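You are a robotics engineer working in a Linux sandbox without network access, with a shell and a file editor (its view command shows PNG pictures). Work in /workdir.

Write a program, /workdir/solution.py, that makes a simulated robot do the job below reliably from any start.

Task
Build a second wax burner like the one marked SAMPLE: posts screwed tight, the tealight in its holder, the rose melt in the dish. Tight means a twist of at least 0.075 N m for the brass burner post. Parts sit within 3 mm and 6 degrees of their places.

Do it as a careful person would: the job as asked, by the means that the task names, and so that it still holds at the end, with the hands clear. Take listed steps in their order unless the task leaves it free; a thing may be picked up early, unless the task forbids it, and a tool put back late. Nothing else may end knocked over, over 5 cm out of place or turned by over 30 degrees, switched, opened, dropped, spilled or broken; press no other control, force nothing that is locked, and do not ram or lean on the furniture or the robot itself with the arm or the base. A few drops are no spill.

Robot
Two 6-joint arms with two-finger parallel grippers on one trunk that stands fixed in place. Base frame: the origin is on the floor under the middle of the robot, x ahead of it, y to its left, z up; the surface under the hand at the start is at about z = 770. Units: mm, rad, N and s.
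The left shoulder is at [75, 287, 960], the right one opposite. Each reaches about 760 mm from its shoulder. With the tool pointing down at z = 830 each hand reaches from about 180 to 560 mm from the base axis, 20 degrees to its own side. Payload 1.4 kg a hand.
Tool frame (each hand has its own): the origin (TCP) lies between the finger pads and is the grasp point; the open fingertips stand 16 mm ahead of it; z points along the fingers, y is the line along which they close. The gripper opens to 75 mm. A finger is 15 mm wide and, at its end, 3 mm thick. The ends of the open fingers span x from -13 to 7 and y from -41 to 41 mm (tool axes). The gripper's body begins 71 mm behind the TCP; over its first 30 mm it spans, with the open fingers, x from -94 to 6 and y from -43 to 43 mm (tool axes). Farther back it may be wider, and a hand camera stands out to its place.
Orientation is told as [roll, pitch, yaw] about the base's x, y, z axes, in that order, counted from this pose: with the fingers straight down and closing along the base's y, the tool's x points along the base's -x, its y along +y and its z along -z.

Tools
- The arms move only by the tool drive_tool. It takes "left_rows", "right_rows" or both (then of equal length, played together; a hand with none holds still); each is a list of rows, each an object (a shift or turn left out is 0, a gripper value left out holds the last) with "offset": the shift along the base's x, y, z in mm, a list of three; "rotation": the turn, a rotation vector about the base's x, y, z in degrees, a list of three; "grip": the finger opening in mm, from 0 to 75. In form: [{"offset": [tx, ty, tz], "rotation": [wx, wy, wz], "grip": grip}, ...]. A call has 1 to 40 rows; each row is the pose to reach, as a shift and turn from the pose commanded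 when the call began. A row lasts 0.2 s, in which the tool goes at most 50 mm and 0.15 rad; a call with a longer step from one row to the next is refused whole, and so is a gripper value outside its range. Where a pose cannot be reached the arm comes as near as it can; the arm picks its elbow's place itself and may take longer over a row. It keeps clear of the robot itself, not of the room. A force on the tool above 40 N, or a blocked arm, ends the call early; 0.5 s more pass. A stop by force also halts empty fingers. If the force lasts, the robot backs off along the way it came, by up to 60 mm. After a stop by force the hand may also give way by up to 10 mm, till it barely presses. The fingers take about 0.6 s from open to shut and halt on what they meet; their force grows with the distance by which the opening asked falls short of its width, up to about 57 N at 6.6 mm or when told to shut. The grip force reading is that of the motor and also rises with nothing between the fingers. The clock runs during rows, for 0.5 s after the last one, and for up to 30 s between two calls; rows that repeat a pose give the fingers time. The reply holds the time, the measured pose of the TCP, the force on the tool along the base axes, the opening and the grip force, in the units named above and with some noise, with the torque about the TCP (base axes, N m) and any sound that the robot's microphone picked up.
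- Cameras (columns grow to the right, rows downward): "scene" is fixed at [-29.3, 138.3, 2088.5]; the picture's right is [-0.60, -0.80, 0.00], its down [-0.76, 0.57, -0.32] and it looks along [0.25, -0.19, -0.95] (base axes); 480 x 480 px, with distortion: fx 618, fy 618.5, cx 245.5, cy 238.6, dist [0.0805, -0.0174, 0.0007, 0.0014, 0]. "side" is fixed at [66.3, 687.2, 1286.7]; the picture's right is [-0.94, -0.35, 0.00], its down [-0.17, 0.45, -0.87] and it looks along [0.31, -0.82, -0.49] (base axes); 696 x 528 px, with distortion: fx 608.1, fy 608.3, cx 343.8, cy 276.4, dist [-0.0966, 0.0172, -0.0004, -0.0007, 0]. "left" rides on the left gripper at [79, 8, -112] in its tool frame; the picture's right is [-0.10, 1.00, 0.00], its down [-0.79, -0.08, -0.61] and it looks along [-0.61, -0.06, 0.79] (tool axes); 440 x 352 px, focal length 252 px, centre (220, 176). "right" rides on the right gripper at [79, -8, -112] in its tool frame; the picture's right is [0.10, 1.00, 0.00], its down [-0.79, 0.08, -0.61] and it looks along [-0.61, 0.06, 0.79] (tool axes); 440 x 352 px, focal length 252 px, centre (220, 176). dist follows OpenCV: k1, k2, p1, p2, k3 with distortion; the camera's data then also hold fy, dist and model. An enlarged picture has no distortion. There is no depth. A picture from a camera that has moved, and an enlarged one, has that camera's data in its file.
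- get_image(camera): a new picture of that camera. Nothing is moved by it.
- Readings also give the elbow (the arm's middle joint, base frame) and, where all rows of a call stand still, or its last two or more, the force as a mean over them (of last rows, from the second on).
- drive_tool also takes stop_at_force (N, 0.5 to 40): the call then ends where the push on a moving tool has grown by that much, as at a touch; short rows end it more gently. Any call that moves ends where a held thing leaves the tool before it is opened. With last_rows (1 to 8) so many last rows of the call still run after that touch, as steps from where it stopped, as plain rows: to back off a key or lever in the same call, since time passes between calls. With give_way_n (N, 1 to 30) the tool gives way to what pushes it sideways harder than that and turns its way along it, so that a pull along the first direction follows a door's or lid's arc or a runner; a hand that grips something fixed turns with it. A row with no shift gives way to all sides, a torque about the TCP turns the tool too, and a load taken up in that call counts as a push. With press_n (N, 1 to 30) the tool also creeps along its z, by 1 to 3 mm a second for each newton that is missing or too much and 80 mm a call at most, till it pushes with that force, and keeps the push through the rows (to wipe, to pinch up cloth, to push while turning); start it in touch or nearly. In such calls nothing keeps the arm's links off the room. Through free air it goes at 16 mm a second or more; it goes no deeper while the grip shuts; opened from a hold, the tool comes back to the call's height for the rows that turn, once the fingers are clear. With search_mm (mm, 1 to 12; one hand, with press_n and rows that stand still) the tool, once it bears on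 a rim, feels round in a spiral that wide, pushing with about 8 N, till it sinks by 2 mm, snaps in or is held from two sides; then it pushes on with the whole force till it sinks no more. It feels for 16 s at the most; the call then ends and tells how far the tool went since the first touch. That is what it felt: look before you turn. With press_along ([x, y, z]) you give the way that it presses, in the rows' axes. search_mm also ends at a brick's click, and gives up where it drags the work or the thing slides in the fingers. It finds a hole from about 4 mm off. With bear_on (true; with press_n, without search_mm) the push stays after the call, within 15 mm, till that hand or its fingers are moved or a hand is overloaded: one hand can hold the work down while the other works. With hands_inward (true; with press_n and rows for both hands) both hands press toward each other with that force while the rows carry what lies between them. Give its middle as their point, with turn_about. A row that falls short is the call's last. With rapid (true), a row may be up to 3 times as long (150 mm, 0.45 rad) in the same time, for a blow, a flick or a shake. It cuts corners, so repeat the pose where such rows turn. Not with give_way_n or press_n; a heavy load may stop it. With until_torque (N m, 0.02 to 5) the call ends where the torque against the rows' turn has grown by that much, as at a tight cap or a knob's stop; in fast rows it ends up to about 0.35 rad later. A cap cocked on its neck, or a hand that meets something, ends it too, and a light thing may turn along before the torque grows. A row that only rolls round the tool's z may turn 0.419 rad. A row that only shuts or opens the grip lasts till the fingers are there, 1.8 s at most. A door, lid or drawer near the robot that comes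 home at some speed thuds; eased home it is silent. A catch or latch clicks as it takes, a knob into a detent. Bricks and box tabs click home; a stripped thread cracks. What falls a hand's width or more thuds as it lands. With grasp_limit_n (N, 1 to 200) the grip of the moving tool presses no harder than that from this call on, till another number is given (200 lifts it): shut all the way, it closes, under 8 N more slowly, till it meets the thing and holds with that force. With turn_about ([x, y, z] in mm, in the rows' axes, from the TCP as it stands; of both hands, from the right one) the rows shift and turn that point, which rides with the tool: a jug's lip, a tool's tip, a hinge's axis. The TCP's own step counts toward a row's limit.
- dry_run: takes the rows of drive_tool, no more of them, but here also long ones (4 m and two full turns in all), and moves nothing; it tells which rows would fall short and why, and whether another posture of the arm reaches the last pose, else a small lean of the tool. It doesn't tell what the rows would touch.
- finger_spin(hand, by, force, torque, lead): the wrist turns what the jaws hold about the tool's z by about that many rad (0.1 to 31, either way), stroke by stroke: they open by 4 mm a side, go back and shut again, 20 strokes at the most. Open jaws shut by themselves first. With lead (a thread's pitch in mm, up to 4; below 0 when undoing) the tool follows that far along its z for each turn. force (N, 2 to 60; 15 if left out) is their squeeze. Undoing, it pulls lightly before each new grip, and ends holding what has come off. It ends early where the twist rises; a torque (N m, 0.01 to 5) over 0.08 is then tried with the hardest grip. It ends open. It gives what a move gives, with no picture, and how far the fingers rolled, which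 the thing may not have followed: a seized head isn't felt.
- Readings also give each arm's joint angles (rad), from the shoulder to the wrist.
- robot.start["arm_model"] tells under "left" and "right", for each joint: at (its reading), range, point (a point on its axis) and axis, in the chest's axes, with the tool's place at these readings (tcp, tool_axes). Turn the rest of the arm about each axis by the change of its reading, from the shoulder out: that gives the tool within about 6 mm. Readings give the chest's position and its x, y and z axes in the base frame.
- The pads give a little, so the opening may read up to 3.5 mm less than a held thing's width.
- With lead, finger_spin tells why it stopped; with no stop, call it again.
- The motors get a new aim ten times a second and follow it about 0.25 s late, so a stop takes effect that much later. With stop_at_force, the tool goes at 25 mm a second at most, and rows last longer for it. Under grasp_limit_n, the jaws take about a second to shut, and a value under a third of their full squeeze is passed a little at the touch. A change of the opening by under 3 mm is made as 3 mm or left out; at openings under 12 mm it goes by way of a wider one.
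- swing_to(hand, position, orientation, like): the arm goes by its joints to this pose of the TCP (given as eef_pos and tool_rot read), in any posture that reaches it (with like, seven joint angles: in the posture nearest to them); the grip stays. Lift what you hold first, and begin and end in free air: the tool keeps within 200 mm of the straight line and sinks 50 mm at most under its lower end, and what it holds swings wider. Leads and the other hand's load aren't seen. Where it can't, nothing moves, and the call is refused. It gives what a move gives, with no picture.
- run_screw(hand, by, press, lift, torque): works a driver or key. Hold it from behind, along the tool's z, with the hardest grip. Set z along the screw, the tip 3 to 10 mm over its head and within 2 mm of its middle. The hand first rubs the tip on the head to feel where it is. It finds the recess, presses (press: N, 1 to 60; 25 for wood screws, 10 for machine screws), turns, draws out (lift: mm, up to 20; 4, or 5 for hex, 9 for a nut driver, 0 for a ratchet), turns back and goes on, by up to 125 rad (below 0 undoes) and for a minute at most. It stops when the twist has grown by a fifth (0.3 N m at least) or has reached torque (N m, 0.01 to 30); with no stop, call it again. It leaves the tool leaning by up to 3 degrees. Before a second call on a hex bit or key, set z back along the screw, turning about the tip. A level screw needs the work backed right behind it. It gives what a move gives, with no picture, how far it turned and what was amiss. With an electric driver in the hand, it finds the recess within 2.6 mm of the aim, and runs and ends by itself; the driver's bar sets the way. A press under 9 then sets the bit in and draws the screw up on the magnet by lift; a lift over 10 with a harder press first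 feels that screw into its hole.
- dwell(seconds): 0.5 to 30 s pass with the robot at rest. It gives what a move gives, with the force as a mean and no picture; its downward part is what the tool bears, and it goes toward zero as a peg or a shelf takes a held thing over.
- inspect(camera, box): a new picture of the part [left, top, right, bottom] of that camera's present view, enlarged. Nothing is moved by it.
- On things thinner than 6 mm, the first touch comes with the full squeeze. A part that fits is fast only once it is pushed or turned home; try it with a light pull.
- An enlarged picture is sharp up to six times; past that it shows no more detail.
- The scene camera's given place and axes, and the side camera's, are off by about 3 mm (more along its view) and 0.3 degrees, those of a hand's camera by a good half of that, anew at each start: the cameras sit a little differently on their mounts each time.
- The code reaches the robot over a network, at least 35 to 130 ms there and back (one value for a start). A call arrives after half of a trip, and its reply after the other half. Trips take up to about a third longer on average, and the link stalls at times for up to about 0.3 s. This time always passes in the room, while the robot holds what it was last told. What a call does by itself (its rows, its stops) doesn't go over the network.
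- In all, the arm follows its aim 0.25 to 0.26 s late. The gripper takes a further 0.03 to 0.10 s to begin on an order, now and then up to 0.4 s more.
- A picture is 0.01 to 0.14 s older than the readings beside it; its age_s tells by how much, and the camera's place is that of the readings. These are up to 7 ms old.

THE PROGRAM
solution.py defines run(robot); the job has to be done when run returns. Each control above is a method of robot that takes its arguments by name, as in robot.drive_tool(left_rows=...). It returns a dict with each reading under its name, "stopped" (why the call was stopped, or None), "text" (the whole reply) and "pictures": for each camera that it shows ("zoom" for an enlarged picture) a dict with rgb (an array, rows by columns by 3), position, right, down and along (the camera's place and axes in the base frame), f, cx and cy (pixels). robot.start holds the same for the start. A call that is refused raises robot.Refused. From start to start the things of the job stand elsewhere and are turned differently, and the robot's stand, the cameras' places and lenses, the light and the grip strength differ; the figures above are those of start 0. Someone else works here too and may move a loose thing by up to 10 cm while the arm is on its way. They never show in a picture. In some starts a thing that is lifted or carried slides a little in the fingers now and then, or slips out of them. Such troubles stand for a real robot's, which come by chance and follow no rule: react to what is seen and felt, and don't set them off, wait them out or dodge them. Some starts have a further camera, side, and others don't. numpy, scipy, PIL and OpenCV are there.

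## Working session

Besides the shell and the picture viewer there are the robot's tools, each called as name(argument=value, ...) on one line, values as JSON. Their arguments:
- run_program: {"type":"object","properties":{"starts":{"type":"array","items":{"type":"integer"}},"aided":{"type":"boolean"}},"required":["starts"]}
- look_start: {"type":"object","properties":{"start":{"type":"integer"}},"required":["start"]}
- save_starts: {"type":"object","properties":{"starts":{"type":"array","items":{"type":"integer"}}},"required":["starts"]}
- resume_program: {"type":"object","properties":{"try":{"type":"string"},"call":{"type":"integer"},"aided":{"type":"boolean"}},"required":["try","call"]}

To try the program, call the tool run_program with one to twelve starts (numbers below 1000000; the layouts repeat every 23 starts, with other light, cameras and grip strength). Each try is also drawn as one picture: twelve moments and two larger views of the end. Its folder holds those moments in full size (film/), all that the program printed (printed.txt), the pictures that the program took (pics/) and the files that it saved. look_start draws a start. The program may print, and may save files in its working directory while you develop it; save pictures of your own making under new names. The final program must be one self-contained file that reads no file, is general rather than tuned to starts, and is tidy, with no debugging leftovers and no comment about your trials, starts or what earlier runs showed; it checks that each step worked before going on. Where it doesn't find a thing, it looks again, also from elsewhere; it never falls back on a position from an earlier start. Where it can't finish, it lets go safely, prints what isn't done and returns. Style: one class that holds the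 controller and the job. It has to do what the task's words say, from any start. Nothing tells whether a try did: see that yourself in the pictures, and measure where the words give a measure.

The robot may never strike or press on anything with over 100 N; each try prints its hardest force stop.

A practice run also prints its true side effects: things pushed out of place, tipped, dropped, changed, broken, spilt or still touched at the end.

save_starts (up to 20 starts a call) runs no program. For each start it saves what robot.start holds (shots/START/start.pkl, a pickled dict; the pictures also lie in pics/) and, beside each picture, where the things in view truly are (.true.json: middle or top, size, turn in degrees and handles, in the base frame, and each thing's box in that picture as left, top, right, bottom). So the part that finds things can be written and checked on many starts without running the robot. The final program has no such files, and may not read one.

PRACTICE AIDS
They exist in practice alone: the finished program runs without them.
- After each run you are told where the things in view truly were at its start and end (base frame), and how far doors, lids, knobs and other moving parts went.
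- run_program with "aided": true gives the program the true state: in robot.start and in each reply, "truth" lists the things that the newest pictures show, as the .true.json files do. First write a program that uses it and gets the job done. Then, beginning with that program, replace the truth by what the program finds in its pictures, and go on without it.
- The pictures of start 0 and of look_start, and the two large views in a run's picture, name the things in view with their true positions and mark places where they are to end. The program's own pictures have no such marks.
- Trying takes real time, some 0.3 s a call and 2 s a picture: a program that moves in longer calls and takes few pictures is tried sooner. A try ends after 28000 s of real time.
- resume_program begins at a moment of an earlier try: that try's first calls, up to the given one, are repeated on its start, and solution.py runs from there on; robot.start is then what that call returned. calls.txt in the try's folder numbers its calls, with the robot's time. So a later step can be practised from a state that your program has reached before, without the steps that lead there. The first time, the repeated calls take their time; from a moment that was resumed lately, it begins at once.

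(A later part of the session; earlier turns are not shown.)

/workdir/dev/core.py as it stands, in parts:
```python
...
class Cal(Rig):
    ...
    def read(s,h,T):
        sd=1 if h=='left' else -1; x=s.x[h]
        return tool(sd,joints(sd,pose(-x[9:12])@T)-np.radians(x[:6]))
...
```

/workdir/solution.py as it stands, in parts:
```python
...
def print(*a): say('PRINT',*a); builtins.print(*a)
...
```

```bash
cd /workdir; cat src/b_vision.py
```

```text
# ---------------------------------------------------------------- the parts

def shape(radius, height, rims=(), walls=(), lines=(), solids=(), paint=(), around=(), ragged=False, foot=None, fuzz=0.12):
    """What a thing looks like, in its own frame.

    rims: circles (x, y, z, r); walls: upright cylinders (x, y, r, low, high); lines: pairs of points;
    solids: tubes (x, y, inner r, r, low, high) that hide what is behind them;
    paint: pairs of a tone and points that have it; around: points that lack the first tone;
    ragged: it is known by its rough silhouette; foot: the name of a shape that then places it more exactly;
    fuzz: how far its seen radius may be off.
    """
    return Record(radius=radius, height=height, rims=list(rims), walls=list(walls), lines=list(lines),
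                  solids=list(solids), paint=list(paint), around=np.array(around, float), ragged=ragged, foot=foot, fuzz=fuzz)


def circle(radius, z, count=12, x=0.0, y=0.0):
    return [x, y, z] + radius * unit(np.linspace(0, 360, count, endpoint=False))


def circles(*rings):
    return np.vstack([circle(*ring) for ring in rings])


def box(xs, ys, zs):
    return np.array(list(product(xs, ys, zs)), float)


def rectangle(half_x, half_y, z):
    corners = [(-half_x, -half_y, z), (half_x, -half_y, z), (half_x, half_y, z), (-half_x, half_y, z)]
    return list(zip(corners, corners[1:] + corners[:1]))


def joined(model, additions):
    """A shape together with others, each given with its upright pose in the first one's frame."""
    result = shape(**vars(model))
    for other, frame in additions:
        def moved(x, y):
            return carry(frame, (x, y, 0))[:2]

        lift = frame[2, 3]
        result.rims += [(*moved(x, y), z + lift, radius) for x, y, z, radius in other.rims if not other.ragged]
        result.walls += [(*moved(x, y), radius, low + lift, high + lift) for x, y, radius, low, high in other.walls]
        result.solids += [(*moved(x, y), *radii, low + lift, high + lift) for x, y, *radii, low, high in other.solids]
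        result.paint += [(tone, carry(frame, points)) for tone, points in other.paint]
        result.height = max(result.height, other.height + lift)
    return result


# Mean and spread of (brightness, red over green, green over blue), as logarithms relative to the counter's wood.
TONES = {
    'slate': ((-0.55, -0.20, -0.29), (0.28, 0.06, 0.08)),
    'teal': ((-0.45, -0.80, -0.28), (0.45, 0.25, 0.12)),
    'white': ((0.15, -0.18, -0.23), (0.30, 0.06, 0.07)),
    'wax': ((-0.50, 0.29, 0.38), (0.40, 0.09, 0.14)),
    'brass': ((-0.55, 0.20, 0.70), (0.35, 0.08, 0.17)),
    'walnut': ((-0.60, 0.13, 0.03), (0.22, 0.05, 0.09)),
    'pale': ((0.05, 0.02, 0.09), (0.25, 0.05, 0.06)),
}
STUDS = circle(46, 0, 3)[:, :2]
SHAPES = {
    'base': shape(64, 29, rims=[(0, 0, 19, 64), (0, 0, 1.5, 64), (0, 0, 19.4, 25.6)],
                  solids=[(0, 0, 26, 64, 1.5, 19)],
                  paint=[('slate', circles((58, 20), (64, 9), (33, 20, 8), (10, 18, 4)))], around=circle(80, 10)),
    'holder': shape(24, 14, rims=[(0, 0, 13.8, 23.9), (0, 0, 14, 21), (0, 0, 0.3, 23.8)],
                    solids=[(0, 0, 21, 23.8, 0.3, 13.8), (0, 0, 0, 23.8, 0.3, 5)],
                    paint=[('teal', circles((22, 14), (24, 7), (10, 14, 6)))], around=circles((33, 7), (30, 17))),
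    'tealight': shape(19, 16, rims=[(0, 0, 16.1, 18.7), (0, 0, 0, 18.9)], walls=[(0, 0, 18.9, 2, 14)],
                      solids=[(0, 0, 0, 18.7, 0, 16)], fuzz=0.35,
                      paint=[('white', circles((14, 16), (7, 16, 6)))], around=circle(28, 18)),
    'post': shape(7.5, 96, rims=[(0, 0, 84.5, 7.5), (0, 0, 0.3, 7.5)], walls=[(0, 0, 7.5, 2, 83), (0, 0, 3.3, 86, 91)],
                  solids=[(0, 0, 0, 7.5, 0.3, 84.5), (0, 0, 0, 3.3, 84, 93)],
                  paint=[('brass', np.vstack([circle(7.5, z, 5) for z in range(5, 80, 14)]))], around=circle(5, -11, 5)),
    'post foot': shape(7.5, 12, rims=[(0, 0, 0.3, 7.5)], walls=[(0, 0, 7.5, 2, 12)], solids=[(0, 0, 0, 7.5, 0.3, 84.5)],
                       paint=[('brass', circles((7.5, 3, 16), (7.5, 8, 16)))], around=circles((7.5, -3, 16), (7.5, -7, 16))),
    'ring': shape(60, 11, rims=[(0, 0, 11, 59.9), (0, 0, 0.3, 59.9), (0, 0, 11, 29.45), (0, 0, 0.3, 27.45)]
                  + [(x, y, 11, 4.3) for x, y in STUDS], solids=[(0, 0, 29.4, 59.9, 0.3, 11), (0, 0, 27.45, 59.9, 0.3, 9)],
                  paint=[('pale', circles((55, 11), (35, 11, 8)))]),
    'dish': shape(31.5, 24, rims=[(0, 0, 24, 31.25), (0, 0, 24, 28.15), (0, 0, 12.1, 30.9), (0, 0, 0, 22)],
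                  solids=[(0, 0, 28.15, 30.9, 12.1, 24), (0, 0, 0, 22, 0, 4), (0, 0, 24, 26, 6, 12.1)],
                  paint=[('teal', circles((29.5, 24), (31, 16), (16, 24, 6)))], around=circle(41, 20)),
    'rose': shape(17, 34, rims=[(0, 0, 0, 14.5), (0, 0, 10, 15.8), (0, 0, 21, 16.4), (0, 0, 28, 13.2), (0, 0, 33.5, 6)],
                  solids=[(0, 0, 0, 13, 1, 26)], ragged=True, foot='rose foot', fuzz=0.6,
                  paint=[('wax', circles((14.3, 5, 8), (14.3, 18, 8), (8, 28, 6)))], around=circle(27, 18)),
    'rose foot': shape(14.5, 6, rims=[(0, 0, 1, 14.5)], walls=[(0, 0, 14.5, 1.5, 4)], fuzz=0.3,
                       solids=[(0, 0, 0, 14.4, 1, 5), (0, 0, 0, 15.8, 9, 26)]),
    'block': shape(90, 22, lines=rectangle(85, 30, 22) + rectangle(85, 30, 0.5),
                   solids=[(x, 0, 9.4, 30, 0, 22) for x in (-55, 0, 55)]
                   + [(x, y, 0, 12, 0, 22) for x in (-73, -27, 27, 73) for y in (-18, 18)],
                   paint=[('walnut', box((-76, -40, -20, 20, 40, 76), (-22, 0, 22), [22]))]),
    'stud': shape(3, 29, rims=[(0, 0, 20, 3.05), (0, 0, 28.6, 2)], walls=[(0, 0, 3, 21, 27.5)], solids=[(0, 0, 0, 3, 20, 27.6)]),
    'hole': shape(4.5, 11, rims=[(0, 0, 11, 4.3)]),
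    'fingers': shape(0, 0, fuzz=1e-4, lines=[[(x, side * y, z) for x, y, z in line] for side in (1, -1) for line in (
        ((-10.6, 37.5, 10), (-34.4, 37.5, -25)), ((6, 40.7, 10), (6, 43.9, -8)), ((6, 45.4, -14), (6, 57.1, -42)))]),
}
# Where each part belongs: the part that carries it, and the height of its foot there.
SEATS = {'holder': ('base', 16.0), 'post': ('base', 20.0), 'tealight': ('holder', 5.0), 'ring': ('base', 105.0),
         'dish': ('ring', -0.4), 'rose': ('dish', 4.0)}
THREAD, PITCH, STUD_TOP = 4.0, 1.0, 28.6
# How each part is handled. opening: of the fingers before they take it; width: between them; force: their squeeze;
# heights: above its foot, where they may take it; tilts: of the hand; stages: the heights above its seat at which
# the hand looks and corrects on the way down; sway: the height from which it circles, the depth to which it presses
# and the circle's radius; surround: the height of what stands round it in its seat. The first choices are the best.
HANDLING = {kind: Record(**dict(zip(('opening', 'width', 'force', 'heights', 'tilts', 'stages', 'sway', 'surround'), values)))
            for kind, values in {
                'holder': (68, 48, 25, (7, 11), (20, 10, 30, 0, 40), (40, 13), (8, 5, 2.5), 4),
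                'post': (36, 15, 57, (60, 42, 78), (30, 20, 40, 10, 50), (31, 18), (8, 7, 2.5), 0),
                'tealight': (58, 38, 6, (11.5,), (6, 2, 12), (112, 50, 17), None, 11),
                'ring': (50, 32.5, 25, (3.7,), (0, 10, 20, 30, 40), (38, 18), (13, 3, 2), 0),
                'dish': (75, 62, 18, (15,), (20, 10, 30, 0, 40), (40, 16), (6, 3, 2), 11.4),
                'rose': (45, 31, 6, (16, 19), (15, 5, 25, 35), (45, 12), None, 0),
                'stud': (24, 5.7, 57, (3.5,), (30, 20, 40, 10), (), None, 0)}.items()}
# Further tilts, only for putting a part on the counter: to fetch it from an awkward place, and to turn it up or round if it lies.
FAR_TILTS, LYING_TILTS = (25, 40, 47, 53, -12, -24), (62, 54, 70, 115, -65, 135, -45)
LIFT = {'post': 24}
RELEASE = 9
TIGHT = 0.12
TURNS = np.arange(0, 360, 10)
CRAMPED, ROOMY, FAIR = 3.0, 16.0, 17.0
FOOTPRINTS = {'block': (85, 30), 'sample': (80, 70)}
BLOCK_HOLES = [upright(x, 0, 6) for x in (-55, 0, 55)]
SHAPES['rose head'] = shape(**{**vars(SHAPES['rose']), 'foot': None,
                               'rims': [(0, 0, 10, 15), (0, 0, 21, 16.4), (0, 0, 28.5, 13.6), (0, 0, 33.5, 6.5)]})
SHAPES['base'] = joined(SHAPES['base'], [(SHAPES['stud'], upright(x, y, 0)) for x, y in STUDS])
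SHAPES['sample'] = joined(shape(105, 151, paint=[('white', box([-72], (-38, -12, 12, 38), (12, 34)))]), [
    (SHAPES['base'], upright(11, 0, 6)), (SHAPES['holder'], upright(11, 0, 22)), (SHAPES['ring'], upright(11, 0, 111)),
    (SHAPES['dish'], upright(11, 0, 110)), *[(SHAPES['post'], upright(11 + x, y, 26)) for x, y in STUDS]])


def outline(model, eye):
    """Points on a shape's edges as seen from eye, and the edges' directions there."""
    points, ways = [], []
    for x, y, z, radius in model.rims:
        count = 48 if model.ragged else max(24, int(1.6 * radius))
        points.append(circle(radius, z, count, x, y))
        ways.append(np.cross([0, 0, 1], circle(1, 0, count)))
    lines = list(model.lines)
    for (x, y, radius, low, high), side in product(model.walls, (1, -1)):
        away = max(np.hypot(eye[0] - x, eye[1] - y), radius)
        foot = [x, y, 0] + radius * unit(np.degrees(np.arctan2(eye[1] - y, eye[0] - x) + side * np.arccos(radius / away)))
        lines.append((foot + [0, 0, low], foot + [0, 0, high]))
    for one, other in np.array(lines, float):
        length = np.linalg.norm(other - one)
        points.append(np.linspace(one, other, int(np.clip(length / 2.5, 5, 40))))
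        ways.append(np.tile((other - one) / length, (len(points[-1]), 1)))
    points, ways = np.vstack(points), np.vstack(ways)
    if model.ragged:
        rays = (points - eye) @ np.linalg.svd([eye])[2].T
        outer = np.sort(cv2.convexHull(np.float32(rays[:, 1:] / rays[:, :1]) * 100, returnPoints=False).ravel())
        return points[outer], ways[outer]
    return points, ways


def hidden(points, eye, things):
    """Which points lie behind one of the things, each a shape and its pose."""
    result = np.zeros(points.shape[:-1], bool)
    for model, frame in things:
        local = carry(inverse(frame), points)
        ray = carry(inverse(frame), eye) - local
        rise = np.where(np.abs(ray[..., 2]) < 1e-6, 1e-6, ray[..., 2])
        for x, y, inner, outer, low, high in model.solids:
            ends = np.sort([(low + 0.15 - local[..., 2]) / rise, (high - 0.15 - local[..., 2]) / rise], 0).clip(0, 1)
            start, way = local[..., :2] - [x, y], ray[..., :2]
            nearest = np.clip(-np.sum(start * way, -1) / np.sum(way * way, -1), *ends)
            spans = np.linalg.norm(start + np.stack([*ends, nearest])[..., None] * way, axis=-1)
            result |= (ends[1] > ends[0]) & (spans[2] < outer - 0.15) & (spans[:2].max(0) > inner + 0.15)
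    return result


# ---------------------------------------------------------------- pictures

def project(view, points):
    """Array coordinates (column, row) of points given in the base frame."""
    local = carry(view.inward, points)
    return view.centre + view.focal * local[..., :2] / np.maximum(local[..., 2:], 1.0)


def sample(image, pixels):
    """An image's values at these array coordinates; zero outside."""
    count = pixels.size // 2
    rows = np.zeros((count // 1000 + 1, 1000, 2), np.float32)
    rows.reshape(-1, 2)[:count] = pixels.reshape(-1, 2)
    values = cv2.remap(image, rows, None, cv2.INTER_LINEAR)
    return values.reshape(rows.size // 2, -1)[:count].reshape(pixels.shape[:-1] + image.shape[2:])


def make_view(picture, camera, tool, opening):
    """A picture with its camera's pose, its tones, and the pixels that the fingers leave free."""
    colours = cv2.GaussianBlur(picture['rgb'].astype(np.float32) / 255, (0, 0), 0.7)
    view = Record(lab=cv2.cvtColor(colours, cv2.COLOR_RGB2LAB), camera=camera, inward=inverse(camera),
                  focal=picture['f'], centre=np.array([picture['cx'], picture['cy']]) - 0.5,
                  free=np.zeros(colours.shape[:2], np.float32), tones={})
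    view.free[2:-2, 2:-2] = 1
    pieces = [[(x, side * (opening / 2 + out), z + 1.5) for z, back, thick in pair for x in (8, back - 2)
               for out in (-1.5, thick + 3)] for side in (1, -1) for pair in zip(WEB, WEB[1:])]
    for piece in pieces + [list(product((8, -94), (-55, 55), (-54, -90)))]:
        cv2.fillConvexPoly(view.free, cv2.convexHull(project(view, carry(tool, piece)).astype(np.int32)), 0)
    view.logs = np.log(colours + 0.03) @ np.float32([[0.3, 1, 0], [0.5, -1, 1], [0.2, 0, -1]])
    return view


def without(view, things):
    """A copy of a view in which some things, each a shape and its pose, are blanked out."""
    view = Record(**{**vars(view), 'free': view.free.copy(), 'tones': {}})
    for model, frame in things:
        points = carry(frame, circles((model.radius + 2, 0), (model.radius + 2, model.height)))
        if carry(view.inward, points)[:, 2].min() > 20:
            cv2.fillConvexPoly(view.free, cv2.convexHull(project(view, points).astype(np.int32)), 0)
    return view


def wood_tone(view, known):
    """The tone of the counter's wood: at first what most of the counter shows, later what is like the known tones."""
    if not known:
        pixels = project(view, grid(130, 350, 10) + [555, -50, TABLE])
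        return np.median(sample(view.logs, pixels)[sample(view.free, pixels) > 0.99], 0)
    logs, tone = view.logs[view.free > 0], np.median(known, 0)
    woody = (np.abs(logs - tone) < [1, 0.1, 0.15]).all(1)
    return np.median(logs[woody], 0) if woody.any() else tone


def toned(view, tone):
    """How much each pixel has this tone, from 0 to 1."""
    if tone not in view.tones:
        mean, spread = np.float32(TONES[tone])
        view.tones[tone] = view.free / (1 + (np.sum(((view.logs - view.wood - mean) / spread) ** 2, -1) / 4) ** 3)
    return view.tones[tone]


def pixels_per_mm(view, frame):
    return view.focal / max(carry(view.inward, frame[:3, 3])[2], 50)


def silhouette(view, model, frame, crack):
    """The pixels that have a shape's tone, with glints and creases up to so many mm wide filled in."""
    brush = cv2.getStructuringElement(cv2.MORPH_ELLIPSE, (2 * int(crack / 2 * pixels_per_mm(view, frame)) + 1,) * 2)
    blob = cv2.morphologyEx(np.uint8(toned(view, model.paint[0][0]) > 0.25), cv2.MORPH_CLOSE, brush)
    return binary_fill_holes(blob).astype(np.float32)


def contrasts(view, model, frame):
    """The image in which to look for a shape's edges."""
    if not model.ragged:
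        return view.lab
    return cv2.GaussianBlur(np.dstack([20 * silhouette(view, model, frame, 4)] * 3), (0, 0), 1)


def edge_normals(view, points, ways):
    pixels = project(view, points)
    along = project(view, points + 0.1 * ways) - pixels
    return pixels, along[..., ::-1] * [1, -1] / (np.linalg.norm(along, axis=-1, keepdims=True) + 1e-9)


def paint_scores(view, model, frame, shifts, others=()):
    """For each shift of a shape, how well the picture's tones bear it out, from 0 to 1."""
    def share(tone, points, covers):
        """The share of the points in view that have the tone; a few unseen ones count against it."""
        points = carry(frame, points)
        points = points[~hidden(points, view.camera[:3, 3], covers)]
        if not len(points):
            return np.full(len(shifts), 0.5)
        pixels = project(view, points + shifts[:, None])
        return sample(toned(view, tone), pixels).mean(1) / sample(view.free, pixels).mean(1).clip(0.6)

    score = np.mean([share(tone, points, [(model, frame), *others]) for tone, points in model.paint], 0)
    return score * (1 - share(model.paint[0][0], model.around, [(model, frame)])) ** 2 if len(model.around) else score


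def edge_scores(view, model, frame, shifts, slack, others=()):
    """For each shift of a shape, how well the picture's edges bear it out, from 0 to 1."""
    eye = view.camera[:3, 3]
    points, ways = outline(model, carry(inverse(frame), eye))
    points, ways = carry(frame, points), ways @ frame[:3, :3].T
    shown = ~hidden(points, eye, [(model, frame)])
    points = points[shown] + shifts[:, None]
    pixels, normals = edge_normals(view, points, ways[shown])
    blur = max(0.6, slack * pixels_per_mm(view, frame))
    soft = cv2.GaussianBlur(contrasts(view, model, frame), (0, 0), blur)
    strength = np.linalg.norm(sample(soft, pixels + blur * normals) - sample(soft, pixels - blur * normals), axis=-1)
    shown = (sample(view.free, pixels) > 0.99) & ~hidden(points, eye, others)
    return np.mean(np.where(shown, strength / (strength + 8), 0.12), 1)


def grid(half_x, half_y, step):
    xs, ys = (step * np.arange(-round(half / step), round(half / step) + 1) for half in (half_x, half_y))
    return np.array([(x, y, 0) for x in xs for y in ys], float)


def likely_poses(view, model, guesses, shifts, others=(), count=3):
    """The poses, among all shifts of all guesses, at which a shape is most likely; the best come first."""
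    if not len(shifts):
        return []
    scores = np.array([paint_scores(view, model, guess, shifts, others) for guess in guesses])
    if model.paint[0][0] == 'pale':
        tops = shape(0, 0, rims=[rim for rim in model.rims if rim[:3] == (0, 0, 11)])
        scores = np.sqrt(scores) * 1.6 * np.array([edge_scores(view, tops, guess, shifts, 1.6, others) for guess in guesses])
    places = np.array([guess[:3, 3] + shifts for guess in guesses])
    result = []
    while len(result) < count and scores.max() > 0.3:
        which, shift = np.unravel_index(np.argmax(scores), scores.shape)
        result.append(pose(shifts[shift]) @ guesses[which])
        scores[np.linalg.norm(places - places[which, shift], axis=2) < max(15, model.radius / 2)] = 0
    return result


def slide(view, model, frame, shifts, others=()):
    """The pose shifted to where the picture's edges and tones bear a shape out best."""
    scores = edge_scores(view, model, frame, shifts, 0.9, others) * (0.3 + paint_scores(view, model, frame, shifts, others))
    return pose(shifts[np.argmax(scores)]) @ frame


def turn_to_marks(view, marks, frame, others=()):
    """The pose turned so that its three marks (studs, posts or holes) lie where the picture shows them."""
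    shifts = circle(46, 0, 360) @ frame[:3, :3].T
    total = sum(np.roll(paint_scores(view, mark, frame, shifts, others) / 2 if mark.paint else 0 * shifts[:, 0], -120 * i)
                + np.roll(edge_scores(view, mark, frame, shifts, 0.5, others), -120 * i) for i, mark in enumerate(marks))
    turns = np.arange(-60, 61)
    return frame @ upright(0, 0, 0, turns[np.argmax(total[turns] * (1 - np.abs(turns) / 2000))])


def fit(view, model, guess, spread, others=(), reach=2.5):
    """Moves a shape from its guessed pose onto the picture's edges.

    spread: how far the guess may be off along and about its own axes (mm, degrees).
    Gives the pose, the share of the edge points in view that match, and the share that is in view.
    """
    stiffness = np.diag(1 / np.r_[spread[:3], np.radians(spread[3:]), model.fuzz / max(model.radius, 1)] ** 2)
    frame, swell, scale, eye = guess, 0.0, pixels_per_mm(view, guess), view.camera[:3, 3]
    image, least = contrasts(view, model, guess), max(1.5, (2.5 if model.ragged else 0.6) * scale)

    def placed(points, step):
        return carry(frame @ pose(step[:3], step[3:6]), points * (1 + (swell + step[6]) * np.array([1, 1, 0])))

    for width in np.geomspace(max(reach * scale, least), least, 6):
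        points, ways = outline(model, carry(inverse(frame), eye))
        world = carry(frame, points)
        pixels, normals = edge_normals(view, placed(points, np.zeros(7)), ways @ frame[:3, :3].T)
        facing = ~hidden(world, eye, [(model, frame)])
        shown = facing & (sample(view.free, pixels) > 0.99) & ~hidden(world, eye, others)
        if shown.sum() < 10:
            return Record(pose=guess, match=0.0, shown=0.0, doubt=np.eye(6))
        points, normals = points[shown], normals[shown]
        found, trust = seek_edges(image, pixels[shown], normals, width)
        for noise in np.maximum(width / np.array([2, 3, 5, 7]), least / 5):
            misses = np.array([np.sum((project(view, placed(points, step)) - found) * normals, 1)
                               for step in 1e-4 * np.eye(8, 7, -1)])
            slopes, miss = (misses[1:] - misses[0]) / 1e-4, misses[0]
            weighed = slopes * trust / (noise ** 2 + miss ** 2) / 4
            step = np.linalg.solve(weighed @ slopes.T + stiffness,
                                   -weighed @ miss - stiffness @ np.r_[twist(inverse(guess) @ frame), swell])
            frame, swell = frame @ pose(step[:3], step[3:6]), swell + step[6]
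    stiffness[:6] /= 1000
    if model.foot:
        foot = fit(view, SHAPES[model.foot], frame, spread, others, 2)
        frame = foot.pose if foot.match > 0.6 and foot.shown > 0.5 else frame
    return Record(pose=frame, match=np.mean(trust * (np.abs(miss) < 0.45 * least)), shown=shown.sum() / facing.sum(),
                  doubt=np.linalg.inv(weighed @ slopes.T + stiffness)[:6, :6])


def seek_edges(image, pixels, normals, width):
    """For each point the best edge within so many pixels along its normal, and how far to trust it."""
    offsets, blur = np.linspace(-width, width, 25), max(0.7, width / 8)
    spots = pixels[:, None] + normals[:, None] * offsets[:, None]
    across, along = blur * normals[:, None], normals[:, None, ::-1] * [blur, -blur]
    change = sum(side * sample(image, spots + side * across + step * along) for side in (1, -1) for step in (-1.5, 0, 1.5))
    profile = np.linalg.norm(change, axis=2) / 3
    middle = profile[:, 1:-1]
    merit = (middle >= profile[:, :-2]) * (middle > profile[:, 2:]) * middle / (middle + 8)
    best = np.argmax(merit * np.exp(-0.7 * (offsets[1:-1] / width) ** 2), 1)
    before, peak, after = (profile[np.arange(len(best)), best + i] for i in range(3))
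    shift = offsets[best + 1] + width / 24 * ((before - after) / np.minimum(before - 2 * peak + after, -1e-6)).clip(-1, 1)
    return pixels + normals * shift[:, None], np.clip(peak / 5, 0, 1) ** 2 * (merit.max(1) > 0)


def examine(view, model, guesses, shifts, spread, others=(), marks=None):
    """Finds a shape in a view; gives the best fit with a score from 0 to 1, or None."""
    best = None
    for frame in likely_poses(view, model, guesses, shifts, others):
        ray = frame[:3, 3] - view.camera[:3, 3]
        depths = np.outer(np.arange(-(spread[2] // 5), spread[2] // 5 + 1), 10 * ray / np.linalg.norm(ray))
        frame = slide(view, model, frame, np.vstack([grid(12, 12, 1.5) + depth for depth in depths]), others)
        if marks:
            frame = fit(view, model, frame, [*spread[:5], 0.1], others, 2.5 + spread[3] / 2).pose
            frame = turn_to_marks(view, marks, frame, others)
        seen = fit(view, model, frame, spread, others, 2.5 + (0 if marks else spread[5] / 2))
        seen.score = seen.match * painted(view, model, seen.pose, others) * min(1, seen.shown / 0.4)
        if best is None or seen.score > best.score:
            best = seen
    return best


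def painted(view, model, frame, others):
    return min(1, paint_scores(view, model, frame, np.zeros((1, 3)), others)[0] / 0.45)


def end_for_end(model, frame):
    return frame @ pose((0, 0, model.height), (np.pi, 0, 0))


def right_way_round(sights, frame):
    """A post's pose, slid along its axis and turned end for end so as to match its silhouettes; it cannot stand on its tip."""
    model = SHAPES['post']
    ends = [end for end in (frame, end_for_end(model, frame)) if lean_of(end) < 150]
    choices = [end @ pose((0, 0, shift)) for end in ends for shift in range(-24, 25)]
    scores = np.zeros(len(choices))
    for view, others in sights:
        eye = view.camera[:3, 3]
        across = np.cross(frame[:3, 2], frame[:3, 3] - eye)
        points = frame[:3, 3] + box(np.arange(-40, 136), np.arange(-7, 7.1), [0])[:, :2] @ [frame[:3, 2], across / np.linalg.norm(across)]
        pixels = project(view, points)
        brass = sample(silhouette(view, model, frame, 8), pixels)
        votes = np.where((sample(view.free, pixels) > 0.99) & ~hidden(points, eye, others), brass - 0.5, 0)
        scores += [votes[hidden(2 * points - eye, eye, [(model, choice)])].sum() for choice in choices]
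    return choices[np.argmax(scores)]


def place_freely(sights, model, middle, steepest):
    """The pose near a point, at any lean, that views from different sides bear out; None if there is none.

    sights: pairs of a view and the things that may hide the shape in it.
    """
    def refined(frame):
        for view, others in sights * 3:
            frame = fit(view, model, frame, (3, 3, 3, 5, 5, 0.01), others, 3).pose
        return frame

    def score(frame):
        return np.mean([fit(view, model, frame, (0.4, 0.4, 0.4, 0.5, 0.5, 0.01), others, 1).match
                        * painted(view, model, frame, others) for view, others in sights])

    step, shifts = np.degrees(8 / max(model.radius, model.height / 2)), box(*[np.arange(-9, 10, 3)] * 3)
    ranked = []
    for lean in np.linspace(0, steepest, int(steepest / step) + 2):
        for way in np.linspace(0, 360, int(360 * np.sin(np.radians(lean)) / step) + 1, endpoint=False):
            frame = pose(middle, np.radians(lean) * unit(way)) @ pose((0, 0, -model.height / 2))
            scores = np.prod([0.3 + paint_scores(view, model, frame, shifts, others) for view, others in sights], 0)
            likely = shifts[np.argsort(-scores)[:len(shifts) if model.paint[0][0] == 'pale' else 40]]
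            scores = np.prod([edge_scores(view, model, frame, likely, 1.8) for view, _ in sights], 0) * -np.sort(-scores)[:len(likely)]
            ranked.append((scores.max(), pose(likely[np.argmax(scores)]) @ frame))
    best = max((refined(frame) for _, frame in sorted(ranked, key=lambda pair: -pair[0])[:8]), key=score)
    if model is SHAPES['post']:
        best = refined(right_way_round(sights, best))
    return best if score(best) > 0.45 else None
```

```bash
cd /workdir; dev/mk; python3 -m pyflakes solution.py 2>&1 | head; awk 'length>125{n++} END{print n}' solution.py; awk 'length>132{print FILENAME":"FNR": "length}' src/*.py; python3 - <<'E'
import re,ast
s=open('/workdir/solution.py').read()
t=ast.parse(s)
names=[n.name for n in ast.walk(t) if isinstance(n,(ast.FunctionDef,ast.ClassDef))]+[x.id for n in t.body if isinstance(n,ast.Assign) for y in n.targets for x in ast.walk(y) if isinstance(x,ast.Name)]
for n in set(names):
    if len(re.findall(r'\b'+n+r'\b',s))<2: print('unused',n)
E
grep -n "#" solution.py | cut -c1-170
```

```text
2095 solution.py
python3.13: No module named pyflakes
31
src/b_vision.py:409: 138
src/b_vision.py:438: 135
src/c_motion.py:81: 136
src/c_motion.py:168: 137
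src/d_finding.py:69: 139
src/d_finding.py:123: 137
src/d_finding.py:146: 135
src/d_finding.py:156: 134
src/f_job.py:316: 135
src/f_job.py:325: 135
unused __init__
unused run
28:# ---------------------------------------------------------------- poses
138:# ---------------------------------------------------------------- the arm
203:# A finger is a flat web; for each depth along the tool's z: its back edge's x and its thickness.
252:# ---------------------------------------------------------------- the parts
300:# Mean and spread of (brightness, red over green, green over blue), as logarithms relative to the counter's wood.
346:# Where each part belongs: the part that carries it, and the height of its foot there.
350:# How each part is handled. opening: of the fingers before they take it; width: between them; force: their squeeze;
351:# heights: above its foot, where they may take it; tilts: of the hand; stages: the heights above its seat at which
352:# the hand looks and corrects on the way down; sway: the height from which it circles, the depth to which it presses
353:# and the circle's radius; surround: the height of what stands round it in its seat. The first choices are the best.
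363:# Further tilts, only for putting a part on the counter: to fetch it from an awkward place, and to turn it up or round if it lies.
420:# ---------------------------------------------------------------- pictures
721:    # ------------------------------------------------------------ readings and motion
805:    # ------------------------------------------------------------ keeping clear
964:    # ------------------------------------------------------------ looking
1030:    # ------------------------------------------------------------ finding things
1251:    # ------------------------------------------------------------ getting to know the arms and the place
1353:    # ------------------------------------------------------------ planning
1612:    # ------------------------------------------------------------ handling
1916:    # ------------------------------------------------------------ the steps of the job
2042:    # ------------------------------------------------------------ the whole job
```

```bash
cd /workdir/dev; cat drops_body.py; cat mkx; for r in ../runs/04[5-9]_* ../runs/05[01]_*; do n=$(./lg $r 2>/dev/null| grep -c 'left the tool'); [ "$n" != 0 ] && echo $r $n $(./lg $r | grep -B3 'left the tool' | grep -E '^[0-9]+ [0-9]+s|  h ' | tail -1 | cut -c1-40) $(./lg $r | grep PRINT | cut -c1-60); done
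```

```text
DROPS={1058:('post',0),1059:('post',1),1014:('post',2),1016:('post',0),1017:('post',2),1021:('post',1),1003:('tealight',3),1029:('ring',3),1023:('holder',0),1033:('post',2)}
def run(robot):
    spy=Spy(robot); j=spy.job=BurnerBuilder(spy); instrument(j,spy)
    rng=np.random.default_rng(START); todo=[DROPS[START]] if START in DROPS else []; drive=j.drive; follow=j.follow; armed=[0]
    def follow_(arm,goal):
        armed[0]=arm.load and (arm.load.kind,sum(p.done for p in j.parts.values())) in todo
        try: return follow(arm,goal)
        finally: armed[0]=0
    def drive_(arm,rows,**o):
        if not armed[0] or len(rows)<6: return drive(arm,rows,**o)
        k=int(rng.integers(2,min(14,len(rows)-3))); rows=rows[:k+3]; kind=arm.load.kind; todo.pop(); armed[0]=0
        rows[k]['grip']=min(75,HANDLING[kind].width+12); drive(arm,rows); drive(arm,[{'grip':0}]); say('DROP',kind,'row',k,(j.tool(arm)@arm.hold)[:3,3].round())
        return 'the held thing left the tool'
    j.follow,j.drive=follow_,drive_
    try: j.build(); say('END',j.readings['clock'])
    except Exception: say(traceback.format_exc())
    spy.save()
#!/bin/bash
cd /workdir/dev; cat job.py $1_body.py > x.py; ./mk x
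../runs/050_start1108 2 694 1429s put right seat:holder PRINT Stopped: not found: tealight. Not done: the tealight,
../runs/050_start1112 2 803 1588s put right seat:ring PRINT Stopped: no hand can take hold of the rose as needed.
../runs/050_start1125 2 93 153s put right seat:[ 374.48 -259.95] PRINT The wax burner is built.
../runs/051_start1141 2 PRINT The wax burner is built.
```

```bash
cd /workdir/dev; sed -i "1s/.*/DROPS={1196:('holder',0),1197:('post',0),1198:('tealight',3),1199:('ring',3),1200:('dish',3),1201:('rose',3),1202:('post',2),1203:('tealight',3),1204:('rose',3),1205:('post',1),1206:('dish',3),1207:('tealight',3)}/" drops_body.py; ./mkx drops
```

```text
2214 solution.py
```

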